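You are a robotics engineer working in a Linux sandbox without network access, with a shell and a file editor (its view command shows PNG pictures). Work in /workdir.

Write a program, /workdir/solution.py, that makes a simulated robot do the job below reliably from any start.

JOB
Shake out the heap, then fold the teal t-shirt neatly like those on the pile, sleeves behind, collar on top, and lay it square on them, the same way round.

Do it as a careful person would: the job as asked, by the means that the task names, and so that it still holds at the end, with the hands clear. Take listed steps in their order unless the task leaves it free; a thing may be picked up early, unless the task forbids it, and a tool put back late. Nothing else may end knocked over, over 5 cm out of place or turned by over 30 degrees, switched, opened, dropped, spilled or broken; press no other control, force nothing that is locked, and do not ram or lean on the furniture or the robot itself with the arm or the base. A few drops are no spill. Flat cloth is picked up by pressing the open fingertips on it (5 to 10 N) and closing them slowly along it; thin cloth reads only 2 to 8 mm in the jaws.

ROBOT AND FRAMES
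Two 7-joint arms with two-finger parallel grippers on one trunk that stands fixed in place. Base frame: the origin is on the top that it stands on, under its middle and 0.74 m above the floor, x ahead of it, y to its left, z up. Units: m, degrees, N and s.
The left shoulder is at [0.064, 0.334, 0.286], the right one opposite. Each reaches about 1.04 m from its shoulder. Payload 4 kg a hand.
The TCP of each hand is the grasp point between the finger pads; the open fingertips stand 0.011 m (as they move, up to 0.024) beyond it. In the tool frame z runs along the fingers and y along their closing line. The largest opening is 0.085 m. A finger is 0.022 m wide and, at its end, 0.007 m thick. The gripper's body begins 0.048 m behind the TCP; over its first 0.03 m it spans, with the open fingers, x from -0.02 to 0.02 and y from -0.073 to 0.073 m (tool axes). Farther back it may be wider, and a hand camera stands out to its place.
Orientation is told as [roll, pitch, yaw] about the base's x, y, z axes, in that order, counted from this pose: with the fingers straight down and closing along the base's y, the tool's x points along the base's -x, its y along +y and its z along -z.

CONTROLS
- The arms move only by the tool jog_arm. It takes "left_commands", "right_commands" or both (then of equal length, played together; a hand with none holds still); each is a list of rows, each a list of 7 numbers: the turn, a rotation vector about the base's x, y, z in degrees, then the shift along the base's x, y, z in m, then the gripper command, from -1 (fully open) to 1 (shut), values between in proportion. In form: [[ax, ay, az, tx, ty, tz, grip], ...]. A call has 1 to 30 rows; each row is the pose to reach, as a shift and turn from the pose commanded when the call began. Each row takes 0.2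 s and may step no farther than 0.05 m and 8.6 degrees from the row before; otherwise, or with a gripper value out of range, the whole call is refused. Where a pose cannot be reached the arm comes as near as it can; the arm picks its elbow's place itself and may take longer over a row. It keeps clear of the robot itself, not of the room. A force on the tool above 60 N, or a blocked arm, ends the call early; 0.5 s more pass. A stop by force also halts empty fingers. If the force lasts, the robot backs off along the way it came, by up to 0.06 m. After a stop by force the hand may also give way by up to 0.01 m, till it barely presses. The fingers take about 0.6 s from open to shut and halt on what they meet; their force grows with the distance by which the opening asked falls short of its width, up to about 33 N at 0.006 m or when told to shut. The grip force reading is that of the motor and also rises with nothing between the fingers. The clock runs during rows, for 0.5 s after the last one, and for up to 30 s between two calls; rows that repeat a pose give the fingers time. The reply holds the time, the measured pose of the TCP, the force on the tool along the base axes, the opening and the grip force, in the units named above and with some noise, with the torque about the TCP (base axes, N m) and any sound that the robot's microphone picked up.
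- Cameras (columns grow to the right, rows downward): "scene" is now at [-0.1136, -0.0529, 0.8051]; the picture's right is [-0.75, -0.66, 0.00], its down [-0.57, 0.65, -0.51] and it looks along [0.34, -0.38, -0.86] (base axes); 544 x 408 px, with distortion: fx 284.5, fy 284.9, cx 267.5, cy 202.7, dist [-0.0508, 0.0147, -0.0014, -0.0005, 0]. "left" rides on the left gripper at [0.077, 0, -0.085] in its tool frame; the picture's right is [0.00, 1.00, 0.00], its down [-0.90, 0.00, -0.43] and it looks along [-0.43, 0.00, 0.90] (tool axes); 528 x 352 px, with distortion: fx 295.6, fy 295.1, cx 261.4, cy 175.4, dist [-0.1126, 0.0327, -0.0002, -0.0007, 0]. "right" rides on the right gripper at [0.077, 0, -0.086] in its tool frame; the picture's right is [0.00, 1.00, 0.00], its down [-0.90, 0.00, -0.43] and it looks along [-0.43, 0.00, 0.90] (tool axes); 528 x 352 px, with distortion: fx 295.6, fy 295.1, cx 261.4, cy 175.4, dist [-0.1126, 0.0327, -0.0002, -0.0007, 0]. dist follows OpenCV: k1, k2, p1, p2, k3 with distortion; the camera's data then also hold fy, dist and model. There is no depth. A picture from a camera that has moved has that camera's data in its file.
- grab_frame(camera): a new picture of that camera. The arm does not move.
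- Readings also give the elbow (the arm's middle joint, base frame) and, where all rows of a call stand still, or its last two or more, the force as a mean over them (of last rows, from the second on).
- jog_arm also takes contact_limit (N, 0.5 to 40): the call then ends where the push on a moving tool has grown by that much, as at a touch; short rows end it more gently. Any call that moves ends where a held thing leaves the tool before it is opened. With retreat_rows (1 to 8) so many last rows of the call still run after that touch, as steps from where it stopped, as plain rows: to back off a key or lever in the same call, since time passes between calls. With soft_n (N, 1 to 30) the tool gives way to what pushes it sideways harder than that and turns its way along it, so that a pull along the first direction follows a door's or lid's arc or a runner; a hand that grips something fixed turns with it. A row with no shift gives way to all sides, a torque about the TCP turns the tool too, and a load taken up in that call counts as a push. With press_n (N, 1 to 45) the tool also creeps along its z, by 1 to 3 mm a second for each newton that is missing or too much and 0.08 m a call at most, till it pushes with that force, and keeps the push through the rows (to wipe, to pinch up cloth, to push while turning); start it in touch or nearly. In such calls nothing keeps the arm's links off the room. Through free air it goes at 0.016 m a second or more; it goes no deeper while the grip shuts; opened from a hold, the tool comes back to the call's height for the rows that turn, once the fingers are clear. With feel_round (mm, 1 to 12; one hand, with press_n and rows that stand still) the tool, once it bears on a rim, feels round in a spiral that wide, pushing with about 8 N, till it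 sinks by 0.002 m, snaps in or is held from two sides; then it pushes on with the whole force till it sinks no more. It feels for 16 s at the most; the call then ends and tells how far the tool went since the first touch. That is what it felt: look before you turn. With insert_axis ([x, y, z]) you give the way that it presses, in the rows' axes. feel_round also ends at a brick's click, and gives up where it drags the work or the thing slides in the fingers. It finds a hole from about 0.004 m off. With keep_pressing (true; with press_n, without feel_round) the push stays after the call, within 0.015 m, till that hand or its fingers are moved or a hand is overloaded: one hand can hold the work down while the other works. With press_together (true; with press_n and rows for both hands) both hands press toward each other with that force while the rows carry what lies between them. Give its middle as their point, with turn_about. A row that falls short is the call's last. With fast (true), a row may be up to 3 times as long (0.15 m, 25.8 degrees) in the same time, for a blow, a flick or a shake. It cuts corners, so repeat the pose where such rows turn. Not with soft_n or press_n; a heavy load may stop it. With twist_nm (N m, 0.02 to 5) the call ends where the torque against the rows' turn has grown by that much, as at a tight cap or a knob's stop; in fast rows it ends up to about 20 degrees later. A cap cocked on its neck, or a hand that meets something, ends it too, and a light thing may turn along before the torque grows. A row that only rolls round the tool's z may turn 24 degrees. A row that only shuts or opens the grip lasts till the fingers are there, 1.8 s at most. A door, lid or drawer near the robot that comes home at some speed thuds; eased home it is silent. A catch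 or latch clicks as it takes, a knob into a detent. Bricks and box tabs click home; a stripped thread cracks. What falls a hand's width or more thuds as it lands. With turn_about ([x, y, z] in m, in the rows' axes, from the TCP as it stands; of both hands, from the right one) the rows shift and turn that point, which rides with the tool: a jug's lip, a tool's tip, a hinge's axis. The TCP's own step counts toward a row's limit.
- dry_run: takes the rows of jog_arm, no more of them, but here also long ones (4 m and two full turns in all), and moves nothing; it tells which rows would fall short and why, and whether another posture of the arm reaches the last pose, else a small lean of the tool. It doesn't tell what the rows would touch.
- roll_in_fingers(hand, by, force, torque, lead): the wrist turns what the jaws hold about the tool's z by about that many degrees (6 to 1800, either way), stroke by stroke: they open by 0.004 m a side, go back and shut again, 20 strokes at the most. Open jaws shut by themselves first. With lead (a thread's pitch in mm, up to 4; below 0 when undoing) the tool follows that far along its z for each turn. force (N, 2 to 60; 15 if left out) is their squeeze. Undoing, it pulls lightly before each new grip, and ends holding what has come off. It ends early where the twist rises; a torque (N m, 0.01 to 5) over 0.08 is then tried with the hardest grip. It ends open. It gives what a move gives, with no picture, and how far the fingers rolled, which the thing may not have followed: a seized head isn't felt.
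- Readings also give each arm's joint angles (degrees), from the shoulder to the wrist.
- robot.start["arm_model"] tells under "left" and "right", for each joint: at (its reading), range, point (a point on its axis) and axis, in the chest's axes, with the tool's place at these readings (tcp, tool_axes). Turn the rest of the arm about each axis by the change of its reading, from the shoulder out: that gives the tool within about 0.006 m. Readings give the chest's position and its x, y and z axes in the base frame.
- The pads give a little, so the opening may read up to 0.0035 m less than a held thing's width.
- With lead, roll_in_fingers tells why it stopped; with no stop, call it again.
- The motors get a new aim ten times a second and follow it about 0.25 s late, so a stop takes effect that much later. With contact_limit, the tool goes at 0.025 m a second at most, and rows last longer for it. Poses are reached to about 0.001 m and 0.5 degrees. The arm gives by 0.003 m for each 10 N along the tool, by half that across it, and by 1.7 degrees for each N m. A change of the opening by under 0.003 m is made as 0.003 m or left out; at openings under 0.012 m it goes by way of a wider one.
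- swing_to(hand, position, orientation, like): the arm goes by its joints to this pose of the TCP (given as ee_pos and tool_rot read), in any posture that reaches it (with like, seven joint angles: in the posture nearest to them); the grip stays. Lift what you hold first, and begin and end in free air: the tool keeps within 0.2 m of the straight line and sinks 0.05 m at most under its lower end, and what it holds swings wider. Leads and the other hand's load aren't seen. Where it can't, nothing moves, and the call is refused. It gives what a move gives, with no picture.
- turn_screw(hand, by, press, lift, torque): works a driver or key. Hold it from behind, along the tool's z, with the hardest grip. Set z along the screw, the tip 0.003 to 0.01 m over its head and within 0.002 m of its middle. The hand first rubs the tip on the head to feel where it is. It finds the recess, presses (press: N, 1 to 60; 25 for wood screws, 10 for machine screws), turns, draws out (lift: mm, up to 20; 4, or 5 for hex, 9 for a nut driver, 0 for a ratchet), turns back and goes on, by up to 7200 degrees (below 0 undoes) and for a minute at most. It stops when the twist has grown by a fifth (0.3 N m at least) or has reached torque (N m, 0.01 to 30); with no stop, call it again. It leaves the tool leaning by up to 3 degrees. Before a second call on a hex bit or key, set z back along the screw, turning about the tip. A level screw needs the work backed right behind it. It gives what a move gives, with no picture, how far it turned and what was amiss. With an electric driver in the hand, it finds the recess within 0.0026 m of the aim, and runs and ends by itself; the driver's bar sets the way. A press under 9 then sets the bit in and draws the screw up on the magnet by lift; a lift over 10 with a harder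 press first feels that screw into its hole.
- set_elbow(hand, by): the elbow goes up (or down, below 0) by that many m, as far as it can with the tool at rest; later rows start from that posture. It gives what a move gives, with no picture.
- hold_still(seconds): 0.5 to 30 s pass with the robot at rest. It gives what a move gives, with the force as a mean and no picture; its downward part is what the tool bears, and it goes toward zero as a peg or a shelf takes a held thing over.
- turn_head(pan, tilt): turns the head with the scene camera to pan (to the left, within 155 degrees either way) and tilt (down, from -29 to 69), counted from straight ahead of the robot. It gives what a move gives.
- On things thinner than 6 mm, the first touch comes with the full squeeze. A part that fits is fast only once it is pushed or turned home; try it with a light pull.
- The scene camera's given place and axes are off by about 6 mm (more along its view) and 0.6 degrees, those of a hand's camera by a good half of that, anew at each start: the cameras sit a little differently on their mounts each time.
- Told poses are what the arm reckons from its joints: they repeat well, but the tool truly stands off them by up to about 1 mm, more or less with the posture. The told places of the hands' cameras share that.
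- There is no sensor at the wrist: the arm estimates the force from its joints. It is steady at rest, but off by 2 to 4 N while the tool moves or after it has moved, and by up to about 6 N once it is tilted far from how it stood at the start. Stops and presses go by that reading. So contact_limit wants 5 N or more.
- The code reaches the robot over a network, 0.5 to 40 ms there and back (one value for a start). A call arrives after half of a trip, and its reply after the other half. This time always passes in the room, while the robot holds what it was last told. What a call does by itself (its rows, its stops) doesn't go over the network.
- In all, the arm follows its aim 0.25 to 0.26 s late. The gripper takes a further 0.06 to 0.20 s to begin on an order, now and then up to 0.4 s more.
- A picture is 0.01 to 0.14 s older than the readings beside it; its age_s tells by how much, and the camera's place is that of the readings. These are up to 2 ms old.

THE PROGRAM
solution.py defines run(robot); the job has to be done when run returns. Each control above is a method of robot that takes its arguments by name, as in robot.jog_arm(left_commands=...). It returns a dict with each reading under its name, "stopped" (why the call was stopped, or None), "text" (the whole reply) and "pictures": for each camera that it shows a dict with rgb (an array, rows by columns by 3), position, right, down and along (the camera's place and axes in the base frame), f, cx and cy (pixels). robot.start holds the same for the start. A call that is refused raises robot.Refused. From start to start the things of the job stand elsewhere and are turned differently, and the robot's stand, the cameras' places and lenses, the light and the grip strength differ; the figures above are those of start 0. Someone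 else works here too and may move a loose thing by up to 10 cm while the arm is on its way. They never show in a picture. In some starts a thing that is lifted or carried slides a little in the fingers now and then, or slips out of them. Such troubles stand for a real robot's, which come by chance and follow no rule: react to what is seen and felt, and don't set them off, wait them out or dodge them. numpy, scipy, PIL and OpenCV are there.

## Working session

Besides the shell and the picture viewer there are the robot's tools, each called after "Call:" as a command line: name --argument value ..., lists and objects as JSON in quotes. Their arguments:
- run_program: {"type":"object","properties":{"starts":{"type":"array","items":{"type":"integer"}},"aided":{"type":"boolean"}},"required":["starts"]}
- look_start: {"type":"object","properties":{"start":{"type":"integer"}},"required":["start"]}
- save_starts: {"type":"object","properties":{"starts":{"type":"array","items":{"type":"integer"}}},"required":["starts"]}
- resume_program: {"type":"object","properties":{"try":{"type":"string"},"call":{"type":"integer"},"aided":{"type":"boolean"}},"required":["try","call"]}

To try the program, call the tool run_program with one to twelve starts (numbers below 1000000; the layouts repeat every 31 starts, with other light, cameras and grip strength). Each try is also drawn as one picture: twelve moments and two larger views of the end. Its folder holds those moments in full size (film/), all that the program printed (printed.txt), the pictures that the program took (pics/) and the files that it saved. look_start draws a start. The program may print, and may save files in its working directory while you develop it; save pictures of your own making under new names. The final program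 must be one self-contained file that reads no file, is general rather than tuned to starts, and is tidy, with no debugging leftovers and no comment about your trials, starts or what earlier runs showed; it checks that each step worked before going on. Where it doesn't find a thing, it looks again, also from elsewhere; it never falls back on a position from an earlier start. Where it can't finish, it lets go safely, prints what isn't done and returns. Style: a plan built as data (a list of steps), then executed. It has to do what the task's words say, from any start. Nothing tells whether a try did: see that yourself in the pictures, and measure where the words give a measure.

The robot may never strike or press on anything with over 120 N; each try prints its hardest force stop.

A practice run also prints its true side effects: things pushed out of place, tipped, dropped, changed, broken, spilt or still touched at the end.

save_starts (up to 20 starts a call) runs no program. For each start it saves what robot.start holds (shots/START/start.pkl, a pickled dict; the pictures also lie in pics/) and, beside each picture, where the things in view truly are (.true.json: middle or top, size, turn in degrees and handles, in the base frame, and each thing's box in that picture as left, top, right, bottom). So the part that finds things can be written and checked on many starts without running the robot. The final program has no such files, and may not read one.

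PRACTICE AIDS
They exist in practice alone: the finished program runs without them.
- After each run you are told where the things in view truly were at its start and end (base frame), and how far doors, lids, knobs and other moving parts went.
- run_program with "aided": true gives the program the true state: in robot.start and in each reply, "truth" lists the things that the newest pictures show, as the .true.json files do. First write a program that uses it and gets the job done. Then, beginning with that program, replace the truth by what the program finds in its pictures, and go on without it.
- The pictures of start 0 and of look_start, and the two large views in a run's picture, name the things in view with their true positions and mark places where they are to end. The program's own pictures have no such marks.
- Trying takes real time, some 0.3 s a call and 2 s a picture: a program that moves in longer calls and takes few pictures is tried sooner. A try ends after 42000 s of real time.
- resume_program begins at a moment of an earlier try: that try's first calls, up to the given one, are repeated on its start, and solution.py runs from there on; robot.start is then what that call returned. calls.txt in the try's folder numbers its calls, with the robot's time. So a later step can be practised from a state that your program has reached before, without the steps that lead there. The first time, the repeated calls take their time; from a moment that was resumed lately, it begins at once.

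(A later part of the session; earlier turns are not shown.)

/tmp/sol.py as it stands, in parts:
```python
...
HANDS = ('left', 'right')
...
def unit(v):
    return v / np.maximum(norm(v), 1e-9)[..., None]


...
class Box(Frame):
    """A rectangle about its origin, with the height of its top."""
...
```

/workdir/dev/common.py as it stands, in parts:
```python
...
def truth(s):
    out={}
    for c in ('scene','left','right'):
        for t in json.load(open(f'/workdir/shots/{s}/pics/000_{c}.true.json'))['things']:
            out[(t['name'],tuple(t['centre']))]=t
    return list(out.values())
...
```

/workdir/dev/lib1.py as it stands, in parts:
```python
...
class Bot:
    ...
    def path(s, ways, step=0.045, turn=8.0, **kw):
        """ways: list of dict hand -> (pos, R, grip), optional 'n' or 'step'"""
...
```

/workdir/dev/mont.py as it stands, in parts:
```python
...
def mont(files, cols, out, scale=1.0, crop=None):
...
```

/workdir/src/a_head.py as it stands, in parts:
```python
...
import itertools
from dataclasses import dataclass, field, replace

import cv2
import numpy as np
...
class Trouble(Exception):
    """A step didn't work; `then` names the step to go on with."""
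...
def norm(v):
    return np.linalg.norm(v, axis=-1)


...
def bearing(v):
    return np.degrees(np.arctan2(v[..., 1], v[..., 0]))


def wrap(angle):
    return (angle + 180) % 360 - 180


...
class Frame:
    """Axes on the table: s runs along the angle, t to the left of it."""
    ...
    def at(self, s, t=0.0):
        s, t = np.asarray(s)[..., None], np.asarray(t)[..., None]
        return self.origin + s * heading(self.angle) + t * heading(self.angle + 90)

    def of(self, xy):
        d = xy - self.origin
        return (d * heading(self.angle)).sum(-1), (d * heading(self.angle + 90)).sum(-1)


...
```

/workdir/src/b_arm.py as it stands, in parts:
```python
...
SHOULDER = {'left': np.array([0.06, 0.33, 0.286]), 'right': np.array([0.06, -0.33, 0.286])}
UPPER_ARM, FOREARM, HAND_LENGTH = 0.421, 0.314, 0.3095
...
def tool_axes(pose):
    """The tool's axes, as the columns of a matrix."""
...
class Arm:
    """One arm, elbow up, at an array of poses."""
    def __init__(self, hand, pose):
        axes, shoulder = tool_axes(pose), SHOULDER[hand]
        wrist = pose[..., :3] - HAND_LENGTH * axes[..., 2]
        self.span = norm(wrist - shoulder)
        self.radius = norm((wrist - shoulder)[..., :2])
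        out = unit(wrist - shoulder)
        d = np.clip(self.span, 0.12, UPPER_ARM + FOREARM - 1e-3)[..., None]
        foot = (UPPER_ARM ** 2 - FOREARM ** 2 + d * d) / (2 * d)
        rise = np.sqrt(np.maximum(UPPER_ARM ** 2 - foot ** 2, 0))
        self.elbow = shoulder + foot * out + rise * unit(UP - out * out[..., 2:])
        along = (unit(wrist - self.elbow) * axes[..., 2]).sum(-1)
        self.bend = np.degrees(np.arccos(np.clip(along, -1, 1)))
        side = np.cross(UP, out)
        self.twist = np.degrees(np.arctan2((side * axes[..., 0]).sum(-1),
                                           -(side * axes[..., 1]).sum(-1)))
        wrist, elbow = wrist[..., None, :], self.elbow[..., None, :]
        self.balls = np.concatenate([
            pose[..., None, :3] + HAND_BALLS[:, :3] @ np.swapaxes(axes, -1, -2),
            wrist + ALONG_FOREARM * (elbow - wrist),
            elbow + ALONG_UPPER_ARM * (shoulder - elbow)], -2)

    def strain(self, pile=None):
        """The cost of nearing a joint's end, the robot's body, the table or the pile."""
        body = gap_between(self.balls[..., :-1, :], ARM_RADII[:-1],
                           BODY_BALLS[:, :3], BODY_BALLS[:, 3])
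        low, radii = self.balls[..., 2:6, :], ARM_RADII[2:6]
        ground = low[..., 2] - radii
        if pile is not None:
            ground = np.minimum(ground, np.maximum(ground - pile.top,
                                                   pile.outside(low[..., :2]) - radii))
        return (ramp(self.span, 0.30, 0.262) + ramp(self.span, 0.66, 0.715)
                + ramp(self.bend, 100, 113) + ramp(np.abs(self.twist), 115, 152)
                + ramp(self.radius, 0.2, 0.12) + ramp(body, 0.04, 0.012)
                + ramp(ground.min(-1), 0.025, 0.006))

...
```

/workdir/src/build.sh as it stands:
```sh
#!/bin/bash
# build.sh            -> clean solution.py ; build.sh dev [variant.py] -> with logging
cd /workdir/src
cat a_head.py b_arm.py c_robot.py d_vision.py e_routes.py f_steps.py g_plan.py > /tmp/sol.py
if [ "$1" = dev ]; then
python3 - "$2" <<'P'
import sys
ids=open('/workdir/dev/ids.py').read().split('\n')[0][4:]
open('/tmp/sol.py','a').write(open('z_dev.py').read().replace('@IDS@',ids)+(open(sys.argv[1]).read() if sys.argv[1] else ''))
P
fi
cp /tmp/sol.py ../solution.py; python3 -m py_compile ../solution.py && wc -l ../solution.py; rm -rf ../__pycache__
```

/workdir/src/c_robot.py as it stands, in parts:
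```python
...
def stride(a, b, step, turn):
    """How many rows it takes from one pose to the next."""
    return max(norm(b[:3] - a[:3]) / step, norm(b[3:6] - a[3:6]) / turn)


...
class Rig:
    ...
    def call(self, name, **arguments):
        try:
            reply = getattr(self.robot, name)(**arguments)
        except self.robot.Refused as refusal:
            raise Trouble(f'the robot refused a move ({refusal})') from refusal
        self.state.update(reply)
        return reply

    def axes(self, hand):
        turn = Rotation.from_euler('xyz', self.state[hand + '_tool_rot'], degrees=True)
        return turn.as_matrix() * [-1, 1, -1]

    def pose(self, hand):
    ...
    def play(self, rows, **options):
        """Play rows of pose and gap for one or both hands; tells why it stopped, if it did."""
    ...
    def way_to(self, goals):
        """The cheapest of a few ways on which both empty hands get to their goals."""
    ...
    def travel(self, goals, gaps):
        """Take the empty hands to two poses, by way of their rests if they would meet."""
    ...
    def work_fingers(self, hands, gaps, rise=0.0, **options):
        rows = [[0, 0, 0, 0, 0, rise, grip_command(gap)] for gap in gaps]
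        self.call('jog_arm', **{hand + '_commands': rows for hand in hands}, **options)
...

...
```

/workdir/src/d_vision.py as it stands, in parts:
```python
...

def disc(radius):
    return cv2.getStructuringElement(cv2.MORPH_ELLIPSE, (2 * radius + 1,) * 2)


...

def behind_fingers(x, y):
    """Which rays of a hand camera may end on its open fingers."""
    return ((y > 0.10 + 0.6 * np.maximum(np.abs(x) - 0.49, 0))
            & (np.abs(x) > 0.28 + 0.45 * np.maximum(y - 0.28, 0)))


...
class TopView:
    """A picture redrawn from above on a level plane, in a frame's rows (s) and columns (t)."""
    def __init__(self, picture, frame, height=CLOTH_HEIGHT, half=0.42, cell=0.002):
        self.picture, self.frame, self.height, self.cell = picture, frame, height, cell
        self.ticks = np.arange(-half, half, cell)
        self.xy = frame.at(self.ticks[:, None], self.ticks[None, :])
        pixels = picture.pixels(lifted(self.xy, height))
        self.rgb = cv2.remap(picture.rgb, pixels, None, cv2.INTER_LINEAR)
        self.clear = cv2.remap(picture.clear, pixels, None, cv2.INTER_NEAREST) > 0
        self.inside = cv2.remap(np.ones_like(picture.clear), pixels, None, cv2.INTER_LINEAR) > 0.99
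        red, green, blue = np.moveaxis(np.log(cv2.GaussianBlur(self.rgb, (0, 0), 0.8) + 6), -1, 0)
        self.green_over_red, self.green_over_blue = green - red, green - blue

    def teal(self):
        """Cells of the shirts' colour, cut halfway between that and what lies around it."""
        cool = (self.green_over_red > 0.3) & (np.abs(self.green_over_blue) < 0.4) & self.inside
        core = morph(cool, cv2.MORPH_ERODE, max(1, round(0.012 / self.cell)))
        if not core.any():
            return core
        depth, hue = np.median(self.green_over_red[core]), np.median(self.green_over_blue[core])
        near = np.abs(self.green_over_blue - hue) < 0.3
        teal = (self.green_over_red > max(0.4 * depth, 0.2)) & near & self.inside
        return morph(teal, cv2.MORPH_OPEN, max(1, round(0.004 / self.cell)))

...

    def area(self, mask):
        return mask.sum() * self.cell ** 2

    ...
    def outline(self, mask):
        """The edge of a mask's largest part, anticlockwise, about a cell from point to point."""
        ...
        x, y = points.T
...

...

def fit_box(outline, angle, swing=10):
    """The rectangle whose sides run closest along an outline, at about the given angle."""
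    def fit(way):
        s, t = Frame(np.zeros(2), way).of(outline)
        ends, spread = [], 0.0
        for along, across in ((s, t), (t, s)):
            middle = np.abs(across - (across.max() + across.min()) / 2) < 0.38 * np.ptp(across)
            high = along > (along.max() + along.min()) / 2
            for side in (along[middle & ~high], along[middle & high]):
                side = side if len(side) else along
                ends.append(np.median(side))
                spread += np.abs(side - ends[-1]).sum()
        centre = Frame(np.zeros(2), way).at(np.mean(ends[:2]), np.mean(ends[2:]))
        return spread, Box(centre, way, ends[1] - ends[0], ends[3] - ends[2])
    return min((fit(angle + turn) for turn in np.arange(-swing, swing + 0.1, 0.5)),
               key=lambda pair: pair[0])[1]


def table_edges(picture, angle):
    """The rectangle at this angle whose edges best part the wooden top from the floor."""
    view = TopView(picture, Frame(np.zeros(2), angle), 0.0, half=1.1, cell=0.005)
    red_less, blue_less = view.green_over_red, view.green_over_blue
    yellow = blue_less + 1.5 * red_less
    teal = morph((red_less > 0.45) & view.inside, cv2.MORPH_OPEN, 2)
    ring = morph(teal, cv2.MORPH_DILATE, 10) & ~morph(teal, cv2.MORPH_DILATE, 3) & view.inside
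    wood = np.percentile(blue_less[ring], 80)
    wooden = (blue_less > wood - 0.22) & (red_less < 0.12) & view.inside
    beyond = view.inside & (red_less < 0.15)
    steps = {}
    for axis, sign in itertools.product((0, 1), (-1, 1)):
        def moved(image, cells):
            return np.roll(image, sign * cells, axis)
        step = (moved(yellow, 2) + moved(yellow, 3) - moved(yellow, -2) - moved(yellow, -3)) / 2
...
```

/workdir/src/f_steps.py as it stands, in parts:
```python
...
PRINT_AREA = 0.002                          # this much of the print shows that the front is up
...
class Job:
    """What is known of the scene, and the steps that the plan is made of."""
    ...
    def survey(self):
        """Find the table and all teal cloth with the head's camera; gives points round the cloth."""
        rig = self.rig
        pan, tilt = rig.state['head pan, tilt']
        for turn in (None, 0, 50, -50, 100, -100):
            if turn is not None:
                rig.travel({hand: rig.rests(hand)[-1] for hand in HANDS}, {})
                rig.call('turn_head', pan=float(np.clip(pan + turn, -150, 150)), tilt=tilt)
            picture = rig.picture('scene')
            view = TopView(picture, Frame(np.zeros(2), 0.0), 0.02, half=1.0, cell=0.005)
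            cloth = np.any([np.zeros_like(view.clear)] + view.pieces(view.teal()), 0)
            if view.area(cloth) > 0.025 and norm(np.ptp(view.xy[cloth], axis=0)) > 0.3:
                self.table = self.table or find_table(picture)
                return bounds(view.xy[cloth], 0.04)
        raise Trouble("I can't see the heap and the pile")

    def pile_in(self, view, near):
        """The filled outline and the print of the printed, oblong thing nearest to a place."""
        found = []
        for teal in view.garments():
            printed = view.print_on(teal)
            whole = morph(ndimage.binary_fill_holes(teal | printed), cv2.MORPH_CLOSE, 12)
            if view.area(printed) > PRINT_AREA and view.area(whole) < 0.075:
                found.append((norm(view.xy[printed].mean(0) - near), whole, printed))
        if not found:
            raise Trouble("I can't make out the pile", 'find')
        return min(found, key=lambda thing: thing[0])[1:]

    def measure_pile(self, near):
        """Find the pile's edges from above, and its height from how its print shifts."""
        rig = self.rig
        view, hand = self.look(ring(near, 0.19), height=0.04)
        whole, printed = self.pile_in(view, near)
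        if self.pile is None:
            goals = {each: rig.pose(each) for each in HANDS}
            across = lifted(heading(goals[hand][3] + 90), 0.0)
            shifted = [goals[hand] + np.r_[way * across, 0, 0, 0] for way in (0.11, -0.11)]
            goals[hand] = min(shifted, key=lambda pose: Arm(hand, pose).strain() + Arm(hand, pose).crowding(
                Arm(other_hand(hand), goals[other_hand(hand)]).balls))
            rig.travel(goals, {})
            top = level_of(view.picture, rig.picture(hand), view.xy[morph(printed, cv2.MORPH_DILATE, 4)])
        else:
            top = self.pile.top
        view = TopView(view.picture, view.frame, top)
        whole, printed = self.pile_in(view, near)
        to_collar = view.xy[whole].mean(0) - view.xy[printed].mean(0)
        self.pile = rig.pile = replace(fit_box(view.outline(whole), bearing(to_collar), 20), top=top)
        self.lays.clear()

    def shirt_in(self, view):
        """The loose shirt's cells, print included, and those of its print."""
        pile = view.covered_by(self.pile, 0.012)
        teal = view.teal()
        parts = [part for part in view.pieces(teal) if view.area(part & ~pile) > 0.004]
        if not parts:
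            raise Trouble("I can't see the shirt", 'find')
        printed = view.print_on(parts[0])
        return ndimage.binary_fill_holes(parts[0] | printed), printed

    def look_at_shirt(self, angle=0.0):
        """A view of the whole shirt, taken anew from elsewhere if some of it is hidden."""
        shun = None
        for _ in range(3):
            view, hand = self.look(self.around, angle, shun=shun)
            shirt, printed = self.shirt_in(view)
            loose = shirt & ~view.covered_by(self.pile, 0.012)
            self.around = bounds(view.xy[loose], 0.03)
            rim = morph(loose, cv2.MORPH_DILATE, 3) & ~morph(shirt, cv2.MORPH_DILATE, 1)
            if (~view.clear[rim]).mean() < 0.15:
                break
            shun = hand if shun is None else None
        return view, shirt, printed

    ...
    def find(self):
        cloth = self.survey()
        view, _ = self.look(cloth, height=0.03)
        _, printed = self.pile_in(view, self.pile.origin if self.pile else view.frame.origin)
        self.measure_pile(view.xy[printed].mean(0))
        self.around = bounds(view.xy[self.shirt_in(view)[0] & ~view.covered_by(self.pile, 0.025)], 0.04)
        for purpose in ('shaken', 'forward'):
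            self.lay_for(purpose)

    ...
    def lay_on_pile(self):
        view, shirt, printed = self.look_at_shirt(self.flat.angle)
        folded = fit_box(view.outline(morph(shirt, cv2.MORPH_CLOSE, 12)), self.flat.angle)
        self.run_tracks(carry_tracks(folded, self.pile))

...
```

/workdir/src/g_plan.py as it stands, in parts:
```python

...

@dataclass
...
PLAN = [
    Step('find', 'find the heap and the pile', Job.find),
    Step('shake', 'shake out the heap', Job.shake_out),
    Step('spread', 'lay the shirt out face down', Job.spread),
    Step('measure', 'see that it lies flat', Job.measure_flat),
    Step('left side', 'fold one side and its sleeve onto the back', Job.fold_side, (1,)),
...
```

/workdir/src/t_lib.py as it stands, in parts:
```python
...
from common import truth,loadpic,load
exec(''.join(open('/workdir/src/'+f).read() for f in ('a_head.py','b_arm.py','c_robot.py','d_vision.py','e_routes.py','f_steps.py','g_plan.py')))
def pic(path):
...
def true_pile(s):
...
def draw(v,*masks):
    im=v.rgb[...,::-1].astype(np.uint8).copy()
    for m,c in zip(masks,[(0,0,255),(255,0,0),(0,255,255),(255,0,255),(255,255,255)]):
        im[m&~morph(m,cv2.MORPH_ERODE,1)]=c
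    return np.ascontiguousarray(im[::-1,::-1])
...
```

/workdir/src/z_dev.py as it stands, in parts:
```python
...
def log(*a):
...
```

View /workdir/pics/v.png

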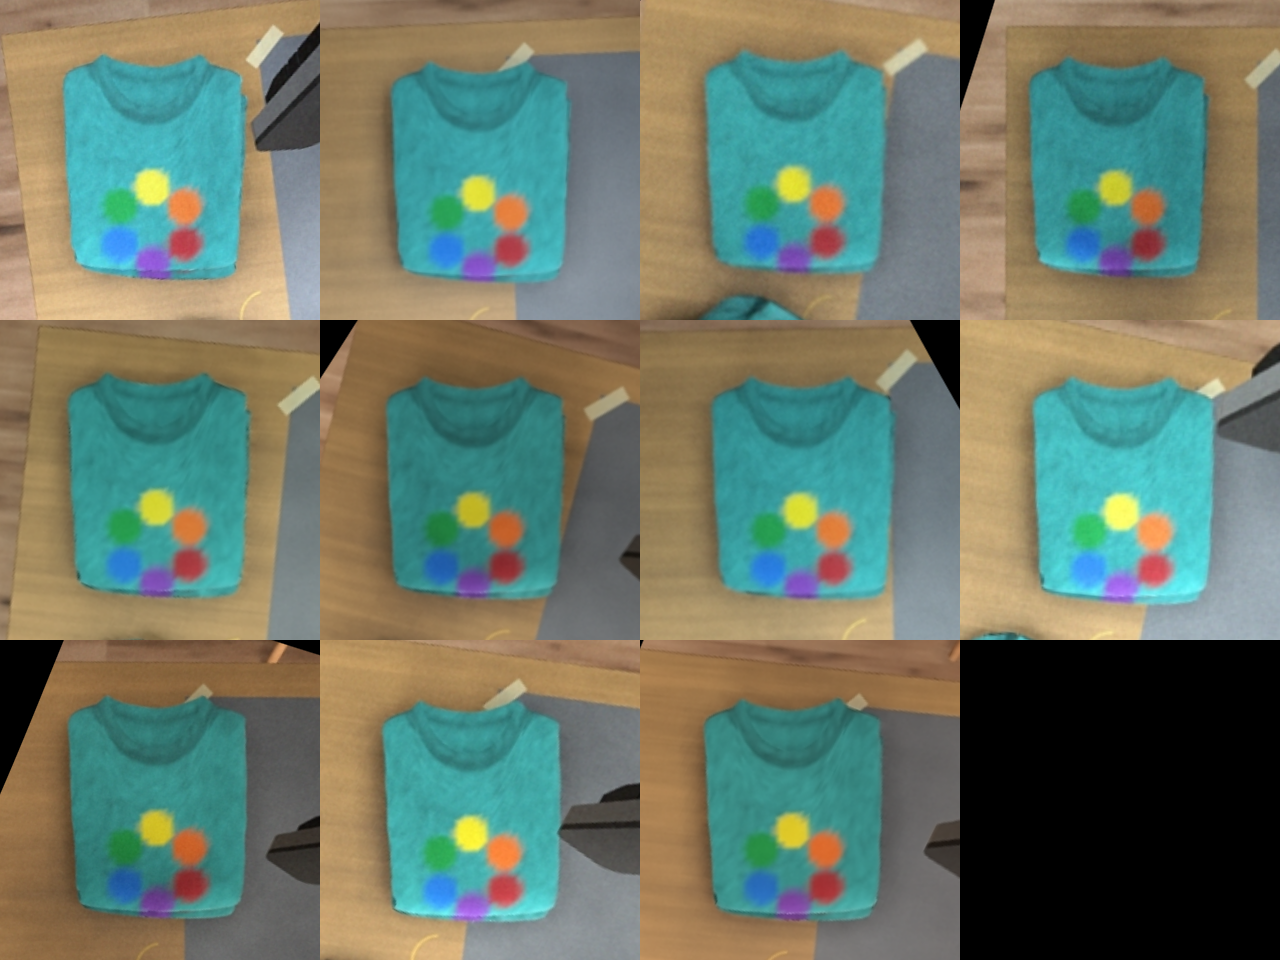

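```bash
cd /workdir/src; python3 - <<'P'
import re
s=open('d_vision.py').read()
a=s.index('    def teal(self):'); b=s.index('    def area(self, mask):')
s=s[:a]+'''        self.teal = self.find_teal()
        self.cloth = self.with_print(self.teal)
        self.printed = self.morph(self.cloth & ~self.teal & self.clear, cv2.MORPH_OPEN, 0.008)

    def morph(self, mask, operation, radius):
        size = 2 * max(1, round(radius / self.cell)) + 1
        disc = cv2.getStructuringElement(cv2.MORPH_ELLIPSE, (size, size))
        return cv2.morphologyEx(mask.astype(np.uint8), operation, disc) > 0

    def find_teal(self):
        """Cells of the shirts' colour, cut halfway between that and what lies around it."""
        cool = (self.green_over_red > 0.3) & (np.abs(self.green_over_blue) < 0.4) & self.inside
        core = self.morph(cool, cv2.MORPH_ERODE, 0.012)
        if not core.any():
            return core
        depth, hue = np.median(self.green_over_red[core]), np.median(self.green_over_blue[core])
        near = np.abs(self.green_over_blue - hue) < 0.3
        teal = (self.green_over_red > max(0.4 * depth, 0.2)) & near & self.inside
        return self.morph(teal, cv2.MORPH_OPEN, 0.004)

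    def with_print(self, teal):
        """Teal cells, the print's blue, purple, red and green ones, and all that they enclose."""
        over_red, over_blue = self.green_over_red, self.green_over_blue
        vivid = ((over_blue < -0.3) | (over_red < -0.45) & (over_blue < 0.2)
                 | (over_red > 0.6) & (over_blue > 0.25))
        vivid = self.morph(vivid & self.clear, cv2.MORPH_OPEN, 0.004)
        vivid &= self.morph(teal, cv2.MORPH_DILATE, 0.025)
        return ndimage.binary_fill_holes(self.morph(teal | vivid, cv2.MORPH_CLOSE, 0.004))

    def pieces(self, mask, least=0.002):
        """The connected parts of a mask that have some area, largest first."""
        labels, _ = ndimage.label(mask)
        areas = np.bincount(labels.ravel())[1:] * self.cell ** 2
        return [labels == i + 1 for i in np.argsort(-areas) if areas[i] > least]

    def garments(self):
        """The cloth, parted into the things that it makes up even if they touch; largest first."""
        cores, count = ndimage.label(self.morph(self.cloth, cv2.MORPH_ERODE, 0.04))
        joined_up, _ = ndimage.label(self.cloth)
        nearest = cores[tuple(ndimage.distance_transform_edt(
            cores == 0, return_distances=False, return_indices=True))]
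        parts = [(nearest == i) & np.isin(joined_up, joined_up[cores == i])
                 for i in range(1, count + 1)]
        return sorted(parts, key=lambda part: -part.sum())

'''+s[b:]
s=s.replace("green - red, green - blue\n\n        self.teal","green - red, green - blue\n        self.teal")
a=s.index('def disc(radius)'); b=s.index('def behind_fingers')
s=s[:a]+s[b:]
s=s.replace("teal = morph((red_less > 0.45) & view.inside, cv2.MORPH_OPEN, 2)","teal = view.morph((red_less > 0.45) & view.inside, cv2.MORPH_OPEN, 0.01)")
s=s.replace("ring = morph(teal, cv2.MORPH_DILATE, 10) & ~morph(teal, cv2.MORPH_DILATE, 3) & view.inside","ring = (view.morph(teal, cv2.MORPH_DILATE, 0.05) & ~view.morph(teal, cv2.MORPH_DILATE, 0.015)\n            & view.inside)")
# lazy masks
s=s.replace('''        self.teal = self.find_teal()
        self.cloth = self.with_print(self.teal)
        self.printed = self.morph(self.cloth & ~self.teal & self.clear, cv2.MORPH_OPEN, 0.008)
''','')
s=s.replace("    def find_teal(self):","    @cached_property\n    def teal(self):")
s=s.replace('''    def with_print(self, teal):''','''    @cached_property
    def cloth(self):''')
s=s.replace("vivid &= self.morph(teal, cv2.MORPH_DILATE, 0.025)","vivid &= self.morph(self.teal, cv2.MORPH_DILATE, 0.025)").replace("self.morph(teal | vivid, cv2.MORPH_CLOSE, 0.004))\n","self.morph(self.teal | vivid, cv2.MORPH_CLOSE, 0.004))\n\n    @cached_property\n    def printed(self):\n        return self.morph(self.cloth & ~self.teal & self.clear, cv2.MORPH_OPEN, 0.008)\n")
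open('d_vision.py','w').write(s)
s=open('a_head.py').read()
s=s.replace("from dataclasses import dataclass, field, replace\n","from dataclasses import dataclass, field, replace\nfrom functools import cached_property\n")
open('a_head.py','w').write(s)
s=open('f_steps.py').read()
s=s.replace("view.pieces(view.teal())","view.pieces(view.teal)")
a=s.index("        found = []\n        for teal in view.garments()"); b=s.index("        if not found:")
s=s[:a]+'''        found = [(norm(view.xy[whole].mean(0) - near), whole, whole & view.printed)
                 for whole in view.garments()
                 if view.area(whole & view.printed) > PRINT_AREA and view.area(whole) < 0.075]
'''+s[b:]
s=s.replace("view.xy[morph(printed, cv2.MORPH_DILATE, 4)])","view.xy[view.morph(printed, cv2.MORPH_DILATE, 0.008)])")
a=s.index("        teal = view.teal()\n        parts"); b=s.index("    def look_at_shirt")
s=s[:a]+'''        parts = [part for part in view.pieces(view.cloth) if view.area(part & ~pile) > 0.004]
        if not parts:
            raise Trouble("I can't see the shirt", 'find')
        return parts[0], parts[0] & view.printed

'''+s[b:]
s=s.replace("morph(loose, cv2.MORPH_DILATE, 3) & ~morph(shirt, cv2.MORPH_DILATE, 1)","view.morph(loose, cv2.MORPH_DILATE, 0.006) & ~view.morph(shirt, cv2.MORPH_DILATE, 0.002)")
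s=s.replace("morph(shirt, cv2.MORPH_CLOSE, 12)","view.morph(shirt, cv2.MORPH_CLOSE, 0.024)")
s=s.replace("self.measure_pile(view.xy[printed].mean(0))","self.measure_pile(view.xy[whole].mean(0))").replace("        _, printed = self.pile_in(view, self.pile.origin","        whole, _ = self.pile_in(view, self.pile.origin")
open('f_steps.py','w').write(s)
P
sed -n 40,110p d_vision.py
cat > /tmp/t1.py <<'E'
exec(open('/workdir/src/t_lib.py').read())
ims=[]
for s in (0,1,3,5,7,9,14,15,11,22,24):
    f=sorted(glob.glob(f'/workdir/runs/011_start{s}/pics/00[2-9]_*.png'))[-1]
    p=pic(f); tp=true_pile(s)
    v=TopView(p,Frame(tp.at(-0.13),tp.angle+90),0.042,half=0.3)
    g=v.garments()
    print(s,[(round(v.area(a),4),round(v.area(a&v.printed),4)) for a in g],end=' ')
    w=[a for a in g if v.area(a&v.printed)>0.002][0]
    b=fit_box(v.outline(w),bearing(v.xy[w].mean(0)-v.xy[w&v.printed].mean(0)),20)
    print(np.round(tp.of(b.origin),3),round(wrap(b.angle-tp.angle),1),round(b.length,3),round(b.width,3))
    ims.append(draw(v,*g[:2],v.printed))
mont(ims,4,'/workdir/pics/v.png',1.1)
E
python3 /tmp/t1.py
```

```text
        v = data.get('fy', data['f']) * (y * grown + p1 * (r + 2 * y * y) + 2 * p2 * x * y) + data['cy']
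        return np.where((r < 2.2)[..., None], np.stack([u, v], -1), -9999).astype(np.float32)


class TopView:
    """A picture redrawn from above on a level plane, in a frame's rows (s) and columns (t)."""

    def __init__(self, picture, frame, height=CLOTH_HEIGHT, half=0.42, cell=0.002):
        self.picture, self.frame, self.height, self.cell = picture, frame, height, cell
        self.ticks = np.arange(-half, half, cell)
        self.xy = frame.at(self.ticks[:, None], self.ticks[None, :])
        pixels = picture.pixels(lifted(self.xy, height))
        self.rgb = cv2.remap(picture.rgb, pixels, None, cv2.INTER_LINEAR)
        self.clear = cv2.remap(picture.clear, pixels, None, cv2.INTER_NEAREST) > 0
        self.inside = cv2.remap(np.ones_like(picture.clear), pixels, None, cv2.INTER_LINEAR) > 0.99
        red, green, blue = np.moveaxis(np.log(cv2.GaussianBlur(self.rgb, (0, 0), 0.8) + 6), -1, 0)
        self.green_over_red, self.green_over_blue = green - red, green - blue

    def morph(self, mask, operation, radius):
        size = 2 * max(1, round(radius / self.cell)) + 1
        disc = cv2.getStructuringElement(cv2.MORPH_ELLIPSE, (size, size))
        return cv2.morphologyEx(mask.astype(np.uint8), operation, disc) > 0

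    @cached_property
    def teal(self):
        """Cells of the shirts' colour, cut halfway between that and what lies around it."""
        cool = (self.green_over_red > 0.3) & (np.abs(self.green_over_blue) < 0.4) & self.inside
        core = self.morph(cool, cv2.MORPH_ERODE, 0.012)
        if not core.any():
            return core
        depth, hue = np.median(self.green_over_red[core]), np.median(self.green_over_blue[core])
        near = np.abs(self.green_over_blue - hue) < 0.3
        teal = (self.green_over_red > max(0.4 * depth, 0.2)) & near & self.inside
        return self.morph(teal, cv2.MORPH_OPEN, 0.004)

    @cached_property
    def cloth(self):
        """Teal cells, the print's blue, purple, red and green ones, and all that they enclose."""
        over_red, over_blue = self.green_over_red, self.green_over_blue
        vivid = ((over_blue < -0.3) | (over_red < -0.45) & (over_blue < 0.2)
                 | (over_red > 0.6) & (over_blue > 0.25))
        vivid = self.morph(vivid & self.clear, cv2.MORPH_OPEN, 0.004)
        vivid &= self.morph(self.teal, cv2.MORPH_DILATE, 0.025)
        return ndimage.binary_fill_holes(self.morph(self.teal | vivid, cv2.MORPH_CLOSE, 0.004))

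    @cached_property
    def printed(self):
        return self.morph(self.cloth & ~self.teal & self.clear, cv2.MORPH_OPEN, 0.008)

    def pieces(self, mask, least=0.002):
        """The connected parts of a mask that have some area, largest first."""
        labels, _ = ndimage.label(mask)
        areas = np.bincount(labels.ravel())[1:] * self.cell ** 2
        return [labels == i + 1 for i in np.argsort(-areas) if areas[i] > least]

    def garments(self):
        """The cloth, parted into the things that it makes up even if they touch; largest first."""
        cores, count = ndimage.label(self.morph(self.cloth, cv2.MORPH_ERODE, 0.04))
        joined_up, _ = ndimage.label(self.cloth)
        nearest = cores[tuple(ndimage.distance_transform_edt(
            cores == 0, return_distances=False, return_indices=True))]
        parts = [(nearest == i) & np.isin(joined_up, joined_up[cores == i])
                 for i in range(1, count + 1)]
        return sorted(parts, key=lambda part: -part.sum())

    def area(self, mask):
        return mask.sum() * self.cell ** 2

    def covered_by(self, box, margin):
        """The cells that a box stands on or hides."""
        eye, covered = self.picture.position, False
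0 [(np.float64(0.0364), np.float64(0.0063)), (np.float64(0.0238), np.float64(0.0))] [-0.011  0.005] -1.6 0.211 0.174Traceback (most recent call last):
  File "/tmp/t1.py", line 12, in <module>
    ims.append(draw(v,*g[:2],v.printed))
               ~~~~^^^^^^^^^^^^^^^^^^^^
  File "<string>", line 12, in draw
NameError: name 'morph' is not defined
```

View /workdir/pics/v.png

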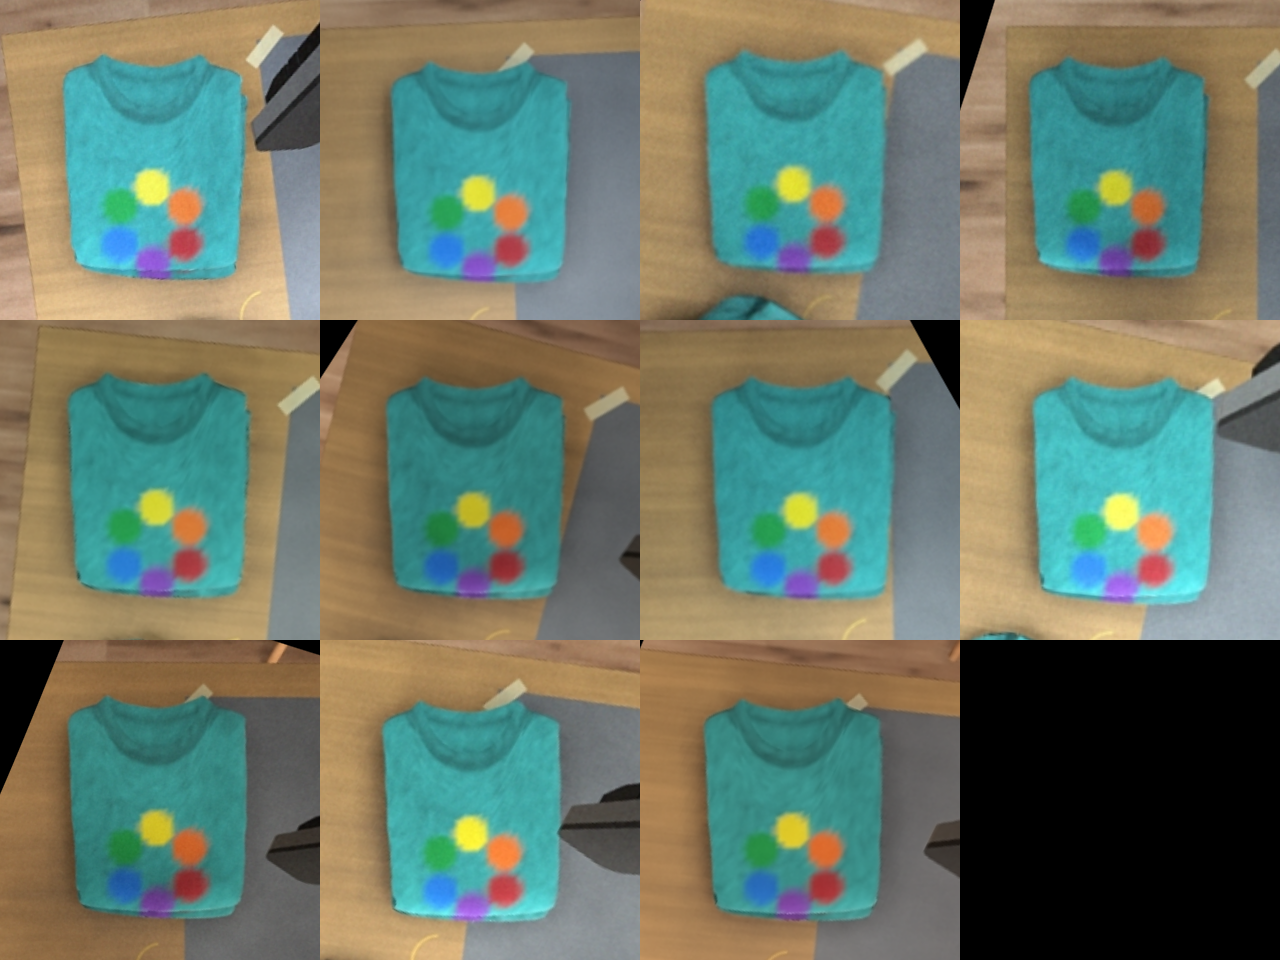

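```bash
cd /workdir/src; sed -i 's/m&~morph(m,cv2.MORPH_ERODE,1)/m\&~v.morph(m,cv2.MORPH_ERODE,0.001)/' t_lib.py; python3 /tmp/t1.py; python3 - <<'P'
import sys; sys.path.insert(0,'/workdir/dev')
from common import *
for t in truth(5): print(t)
P
```

```text
0 [(np.float64(0.0364), np.float64(0.0063)), (np.float64(0.0238), np.float64(0.0))] [-0.011  0.005] -1.6 0.211 0.174
1 [(np.float64(0.0356), np.float64(0.0062)), (np.float64(0.0245), np.float64(0.0))] [-0.016 -0.002] -0.1 0.208 0.172
3 [(np.float64(0.0361), np.float64(0.0065)), (np.float64(0.0247), np.float64(0.0))] [-0.006  0.003] -0.0 0.209 0.174
5 [(np.float64(0.0349), np.float64(0.0062)), (np.float64(0.0239), np.float64(0.0))] [-0.011  0.001] -2.0 0.205 0.169
7 [(np.float64(0.0363), np.float64(0.0065)), (np.float64(0.025), np.float64(0.0))] [-0.009  0.001] -1.4 0.21 0.173
9 [(np.float64(0.0353), np.float64(0.0065)), (np.float64(0.0238), np.float64(0.0))] [-0.012  0.005] -0.7 0.207 0.171
14 [(np.float64(0.0364), np.float64(0.0064)), (np.float64(0.0252), np.float64(0.0))] [-0.012 -0.004] -1.6 0.209 0.176
15 [(np.float64(0.0371), np.float64(0.0064)), (np.float64(0.0253), np.float64(0.0))] [-0.014 -0.005] -0.8 0.213 0.174
11 [(np.float64(0.0359), np.float64(0.0066)), (np.float64(0.0248), np.float64(0.0))] [-0.011  0.   ] -0.1 0.209 0.172
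22 [(np.float64(0.0357), np.float64(0.0064)), (np.float64(0.0247), np.float64(0.0))] [-0.015  0.006] 0.0 0.208 0.172
24 [(np.float64(0.0355), np.float64(0.0064)), (np.float64(0.0247), np.float64(0.0))] [-0.014  0.004] -0.1 0.208 0.171
{'name': 'teal t-shirt', 'centre': [0.587, 0.054, 0.031], 'corners': [[0.551, -0.05, 0.002], [0.677, 0.098, 0.005], [0.627, 0.159, 0.004], [0.474, -0.008, 0.011]], 'top_z': 0.109, 'own_corners': [[0.573, 0.13, 0.001], [0.589, 0.059, 0.002], [0.491, -0.006, 0.001], [0.657, 0.114, 0.001]], 'lies_open': 0.21, 'neck': [0.571, -0.033, 0.005], 'box': [344, 140, 482, 280]}
{'name': 'folded teal t-shirt', 'centre': [0.596, -0.239, 0.031], 'size': [0.189, 0.229, 0.021], 'yaw': 180.0, 'tilt': 0, 'foot_top_z': [0.021, 0.042], 'box': [131, 165, 293, 278]}
{'name': 'folded teal t-shirt', 'centre': [0.586, -0.238, 0.01], 'size': [0.189, 0.229, 0.021], 'yaw': 177.0, 'tilt': 0, 'foot_top_z': [-0.002, 0.022], 'box': [150, 152, 298, 239]}
```

View /workdir/pics/v.png

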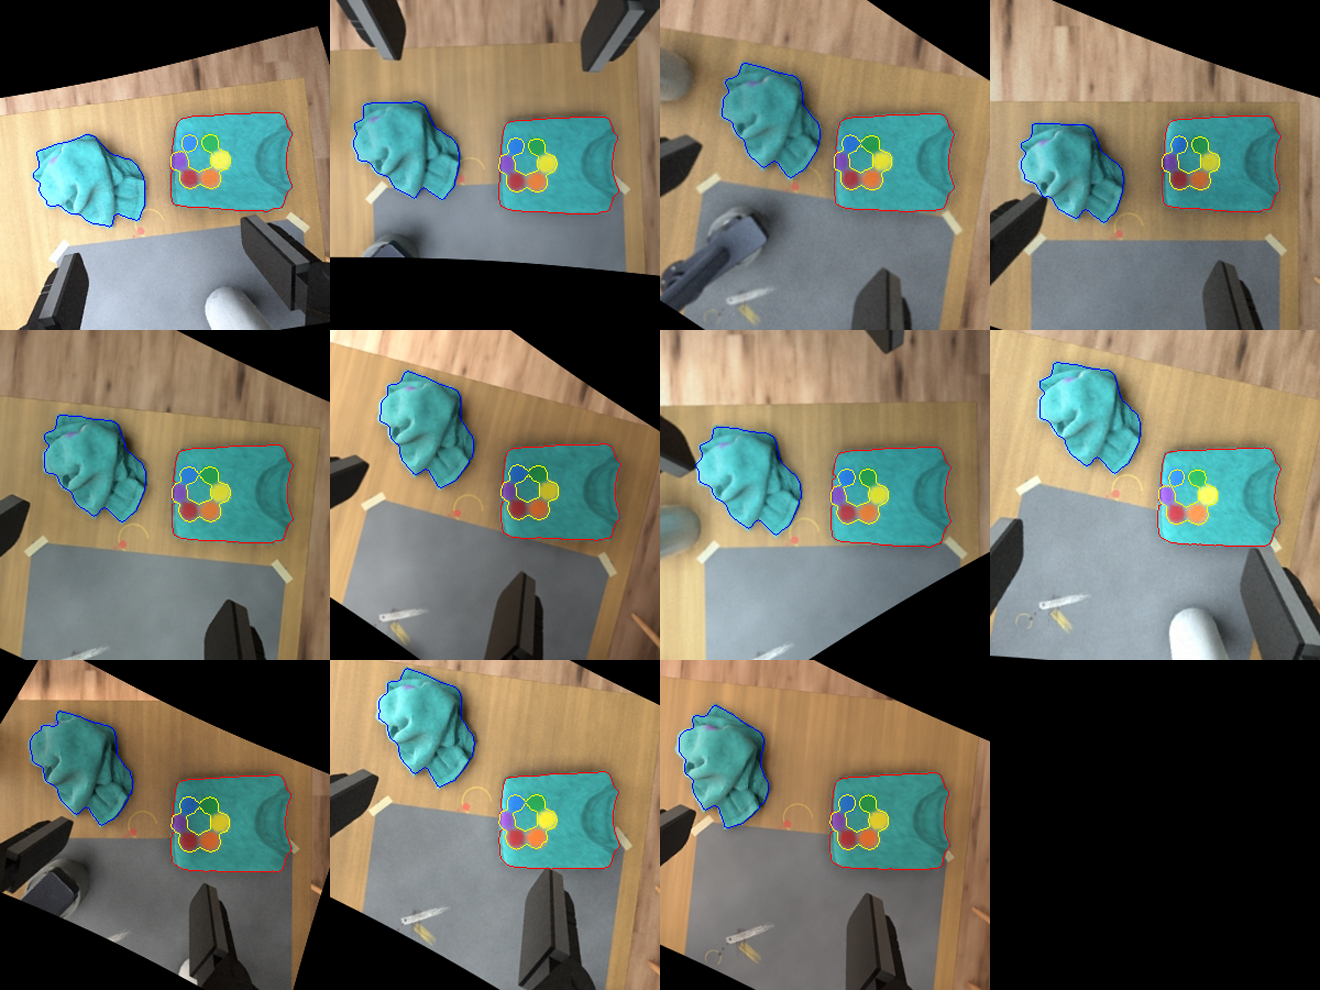

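```bash
cd /workdir/src; python3 - <<'P'
s=open('d_vision.py').read()
a=s.index('def fit_box'); b=s.index('def table_edges')
s=s[:a]+'''def fit_box(outline, angle, swing=10):
    """The rectangle round an outline, turned from the given angle till the sides run along it."""
    def crookedness(way):
        s, t = Frame(np.zeros(2), way).of(outline)
        total = 0.0
        for along, across in ((s, t), (t, s)):
            middle = np.abs(across - (across.max() + across.min()) / 2) < 0.38 * np.ptp(across)
            high = along > (along.max() + along.min()) / 2
            total += sum(((side - side.mean()) ** 2).sum()
                         for side in (along[middle & ~high], along[middle & high]) if len(side))
        return total
    frame = Frame(np.zeros(2), min(angle + np.arange(-swing, swing + 0.1, 0.5), key=crookedness))
    low, high = np.percentile(frame.of(outline), (0.5, 99.5), axis=1)
    return Box(frame.at(*(low + high) / 2), frame.angle, *(high - low))


'''+s[b:]
open('d_vision.py','w').write(s)
s=open('f_steps.py').read()
s=s.replace("view = TopView(view.picture, view.frame, top)","view = TopView(view.picture, view.frame, 0.7 * top)")
open('f_steps.py','w').write(s)
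s=open('b_arm.py').read()
s=s.replace('''    def strain(self, pile=None):''','''    def joints(self):
        """Roughly the joint angles of this posture, from the shoulder to the wrist."""
        upper, fore = unit(self.elbow - SHOULDER[self.hand]), unit(self.wrist - self.elbow)
        way = -np.sign(SHOULDER[self.hand][1])
        raised, bent = np.degrees(np.arccos([upper[2], upper @ fore]))
        return [way * bearing(upper), raised, 0.0, bent, 0.0, self.bend, way * self.twist]

    def strain(self, pile=None):''')
s=s.replace("        wrist = pose[..., :3] - HAND_LENGTH * axes[..., 2]\n","        self.hand, self.wrist = hand, pose[..., :3] - HAND_LENGTH * axes[..., 2]\n        wrist = self.wrist\n")
open('b_arm.py','w').write(s)
P
sed -i 's/tp.angle+90),0.042/tp.angle+90),0.03/' /tmp/t1.py; python3 /tmp/t1.py
cat > v1.py <<'E'
def variant(s):
    del PLAN[1:]
    def find(job):
        rig=job.rig; rng=np.random.default_rng(s)
        def rep(tag):
            log(tag,*['%s off %.3f tw %4.0f j %s m %s |'%(h[0],norm(Arm(h,rig.pose(h)).elbow-rig.state[h+'_elbow']),Arm(h,rig.pose(h)).twist,np.round(rig.state[h+'_joint angles']).astype(int).tolist(),np.round(Arm(h,rig.pose(h)).joints()).astype(int).tolist()) for h in HANDS])
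        def swing(h,pose):
            try:
                o=rig.robot.swing_to(hand=h,position=pose[:3].tolist(),orientation=Rotation.from_matrix(tool_axes(pose)*[-1,1,-1]).as_euler('xyz',degrees=True).tolist(),like=[float(x) for x in Arm(h,pose).joints()]); rig.state.update(o); log('   ',o['text'][:150].replace('\n',' '))
            except rig.robot.Refused as e: log('refused',e)
        rep('start')
        for h in HANDS:
            if rig.state[h+'_joint angles'][1]<0: swing(h,rig.pose(h)); rep('unflipped')
        mode=[0,1,2,3,5,7,9,11,14,15,21,24].index(s)%4
        for i in range(5):
            g={}
            for h,k in zip(HANDS,(1,-1)):
                while True:
                    p=np.array([rng.uniform(0.25,0.6),k*rng.uniform(0.14,0.4),rng.uniform(0.25,0.42),rng.uniform(-180,180),*rng.normal(0,12,2)])
                    if Arm(h,p).strain()<1: break
                g[h]=p
            if mode==3:
                for h in HANDS: swing(h,g[h])
                rep('swung'); continue
            if mode==2:
                ways,_=rig.way_to(g)
                n=int(max(sum(stride(a,b,0.045,8) for a,b in zip(w,w[1:])) for w in ways.values())*1.1)+2
                rig.play({h:np.column_stack([np.interp(np.linspace(0,24,n+1)[1:],np.arange(25),c) for c in w.T]+[np.full(n,0.085)]) for h,w in ways.items()}); rep('slow'); continue
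            try: rig.travel(g,{})
            except Trouble as e: log(e)
            rep('glide')
            if mode==0:
                for h in HANDS:
                    if norm(Arm(h,rig.pose(h)).elbow-rig.state[h+'_elbow'])>0.08:
                        o=rig.call('set_elbow',hand=h,by=0.2); log('   ',o['text'][:150].replace('\n',' ')); rep('elbow')
            else:
                rig.work_fingers(HANDS,[0.085]*5); rep('still')
    Job.find=find
E
./build.sh dev v1.py
```

```text
0 [(np.float64(0.0386), np.float64(0.0068)), (np.float64(0.0252), np.float64(0.0))] [-0.003  0.006] -0.3 0.226 0.186
1 [(np.float64(0.0374), np.float64(0.0066)), (np.float64(0.0259), np.float64(0.0))] [-0.01  -0.003] -0.3 0.223 0.182
3 [(np.float64(0.0377), np.float64(0.0068)), (np.float64(0.0258), np.float64(0.0))] [-0.001  0.002] -0.1 0.222 0.184
5 [(np.float64(0.0367), np.float64(0.0066)), (np.float64(0.0252), np.float64(0.0))] [-0.005  0.001] -0.3 0.221 0.179
7 [(np.float64(0.0378), np.float64(0.0068)), (np.float64(0.0261), np.float64(0.0))] [-0.004 -0.001] -0.3 0.224 0.182
9 [(np.float64(0.0371), np.float64(0.0068)), (np.float64(0.0251), np.float64(0.0))] [-0.006  0.003] 0.0 0.223 0.178
14 [(np.float64(0.0381), np.float64(0.0067)), (np.float64(0.0263), np.float64(0.0))] [-0.007 -0.004] -0.4 0.222 0.186
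15 [(np.float64(0.0388), np.float64(0.0067)), (np.float64(0.0265), np.float64(0.0))] [-0.01  -0.007] -0.3 0.228 0.183
11 [(np.float64(0.0385), np.float64(0.0071)), (np.float64(0.0266), np.float64(0.0))] [-0.004 -0.001] 0.1 0.227 0.182
22 [(np.float64(0.0375), np.float64(0.0066)), (np.float64(0.0261), np.float64(0.0))] [-0.011  0.003] 1.0 0.224 0.18
24 [(np.float64(0.0374), np.float64(0.0067)), (np.float64(0.026), np.float64(0.0))] [-0.008  0.003] 0.5 0.224 0.18
1392 ../solution.py
```

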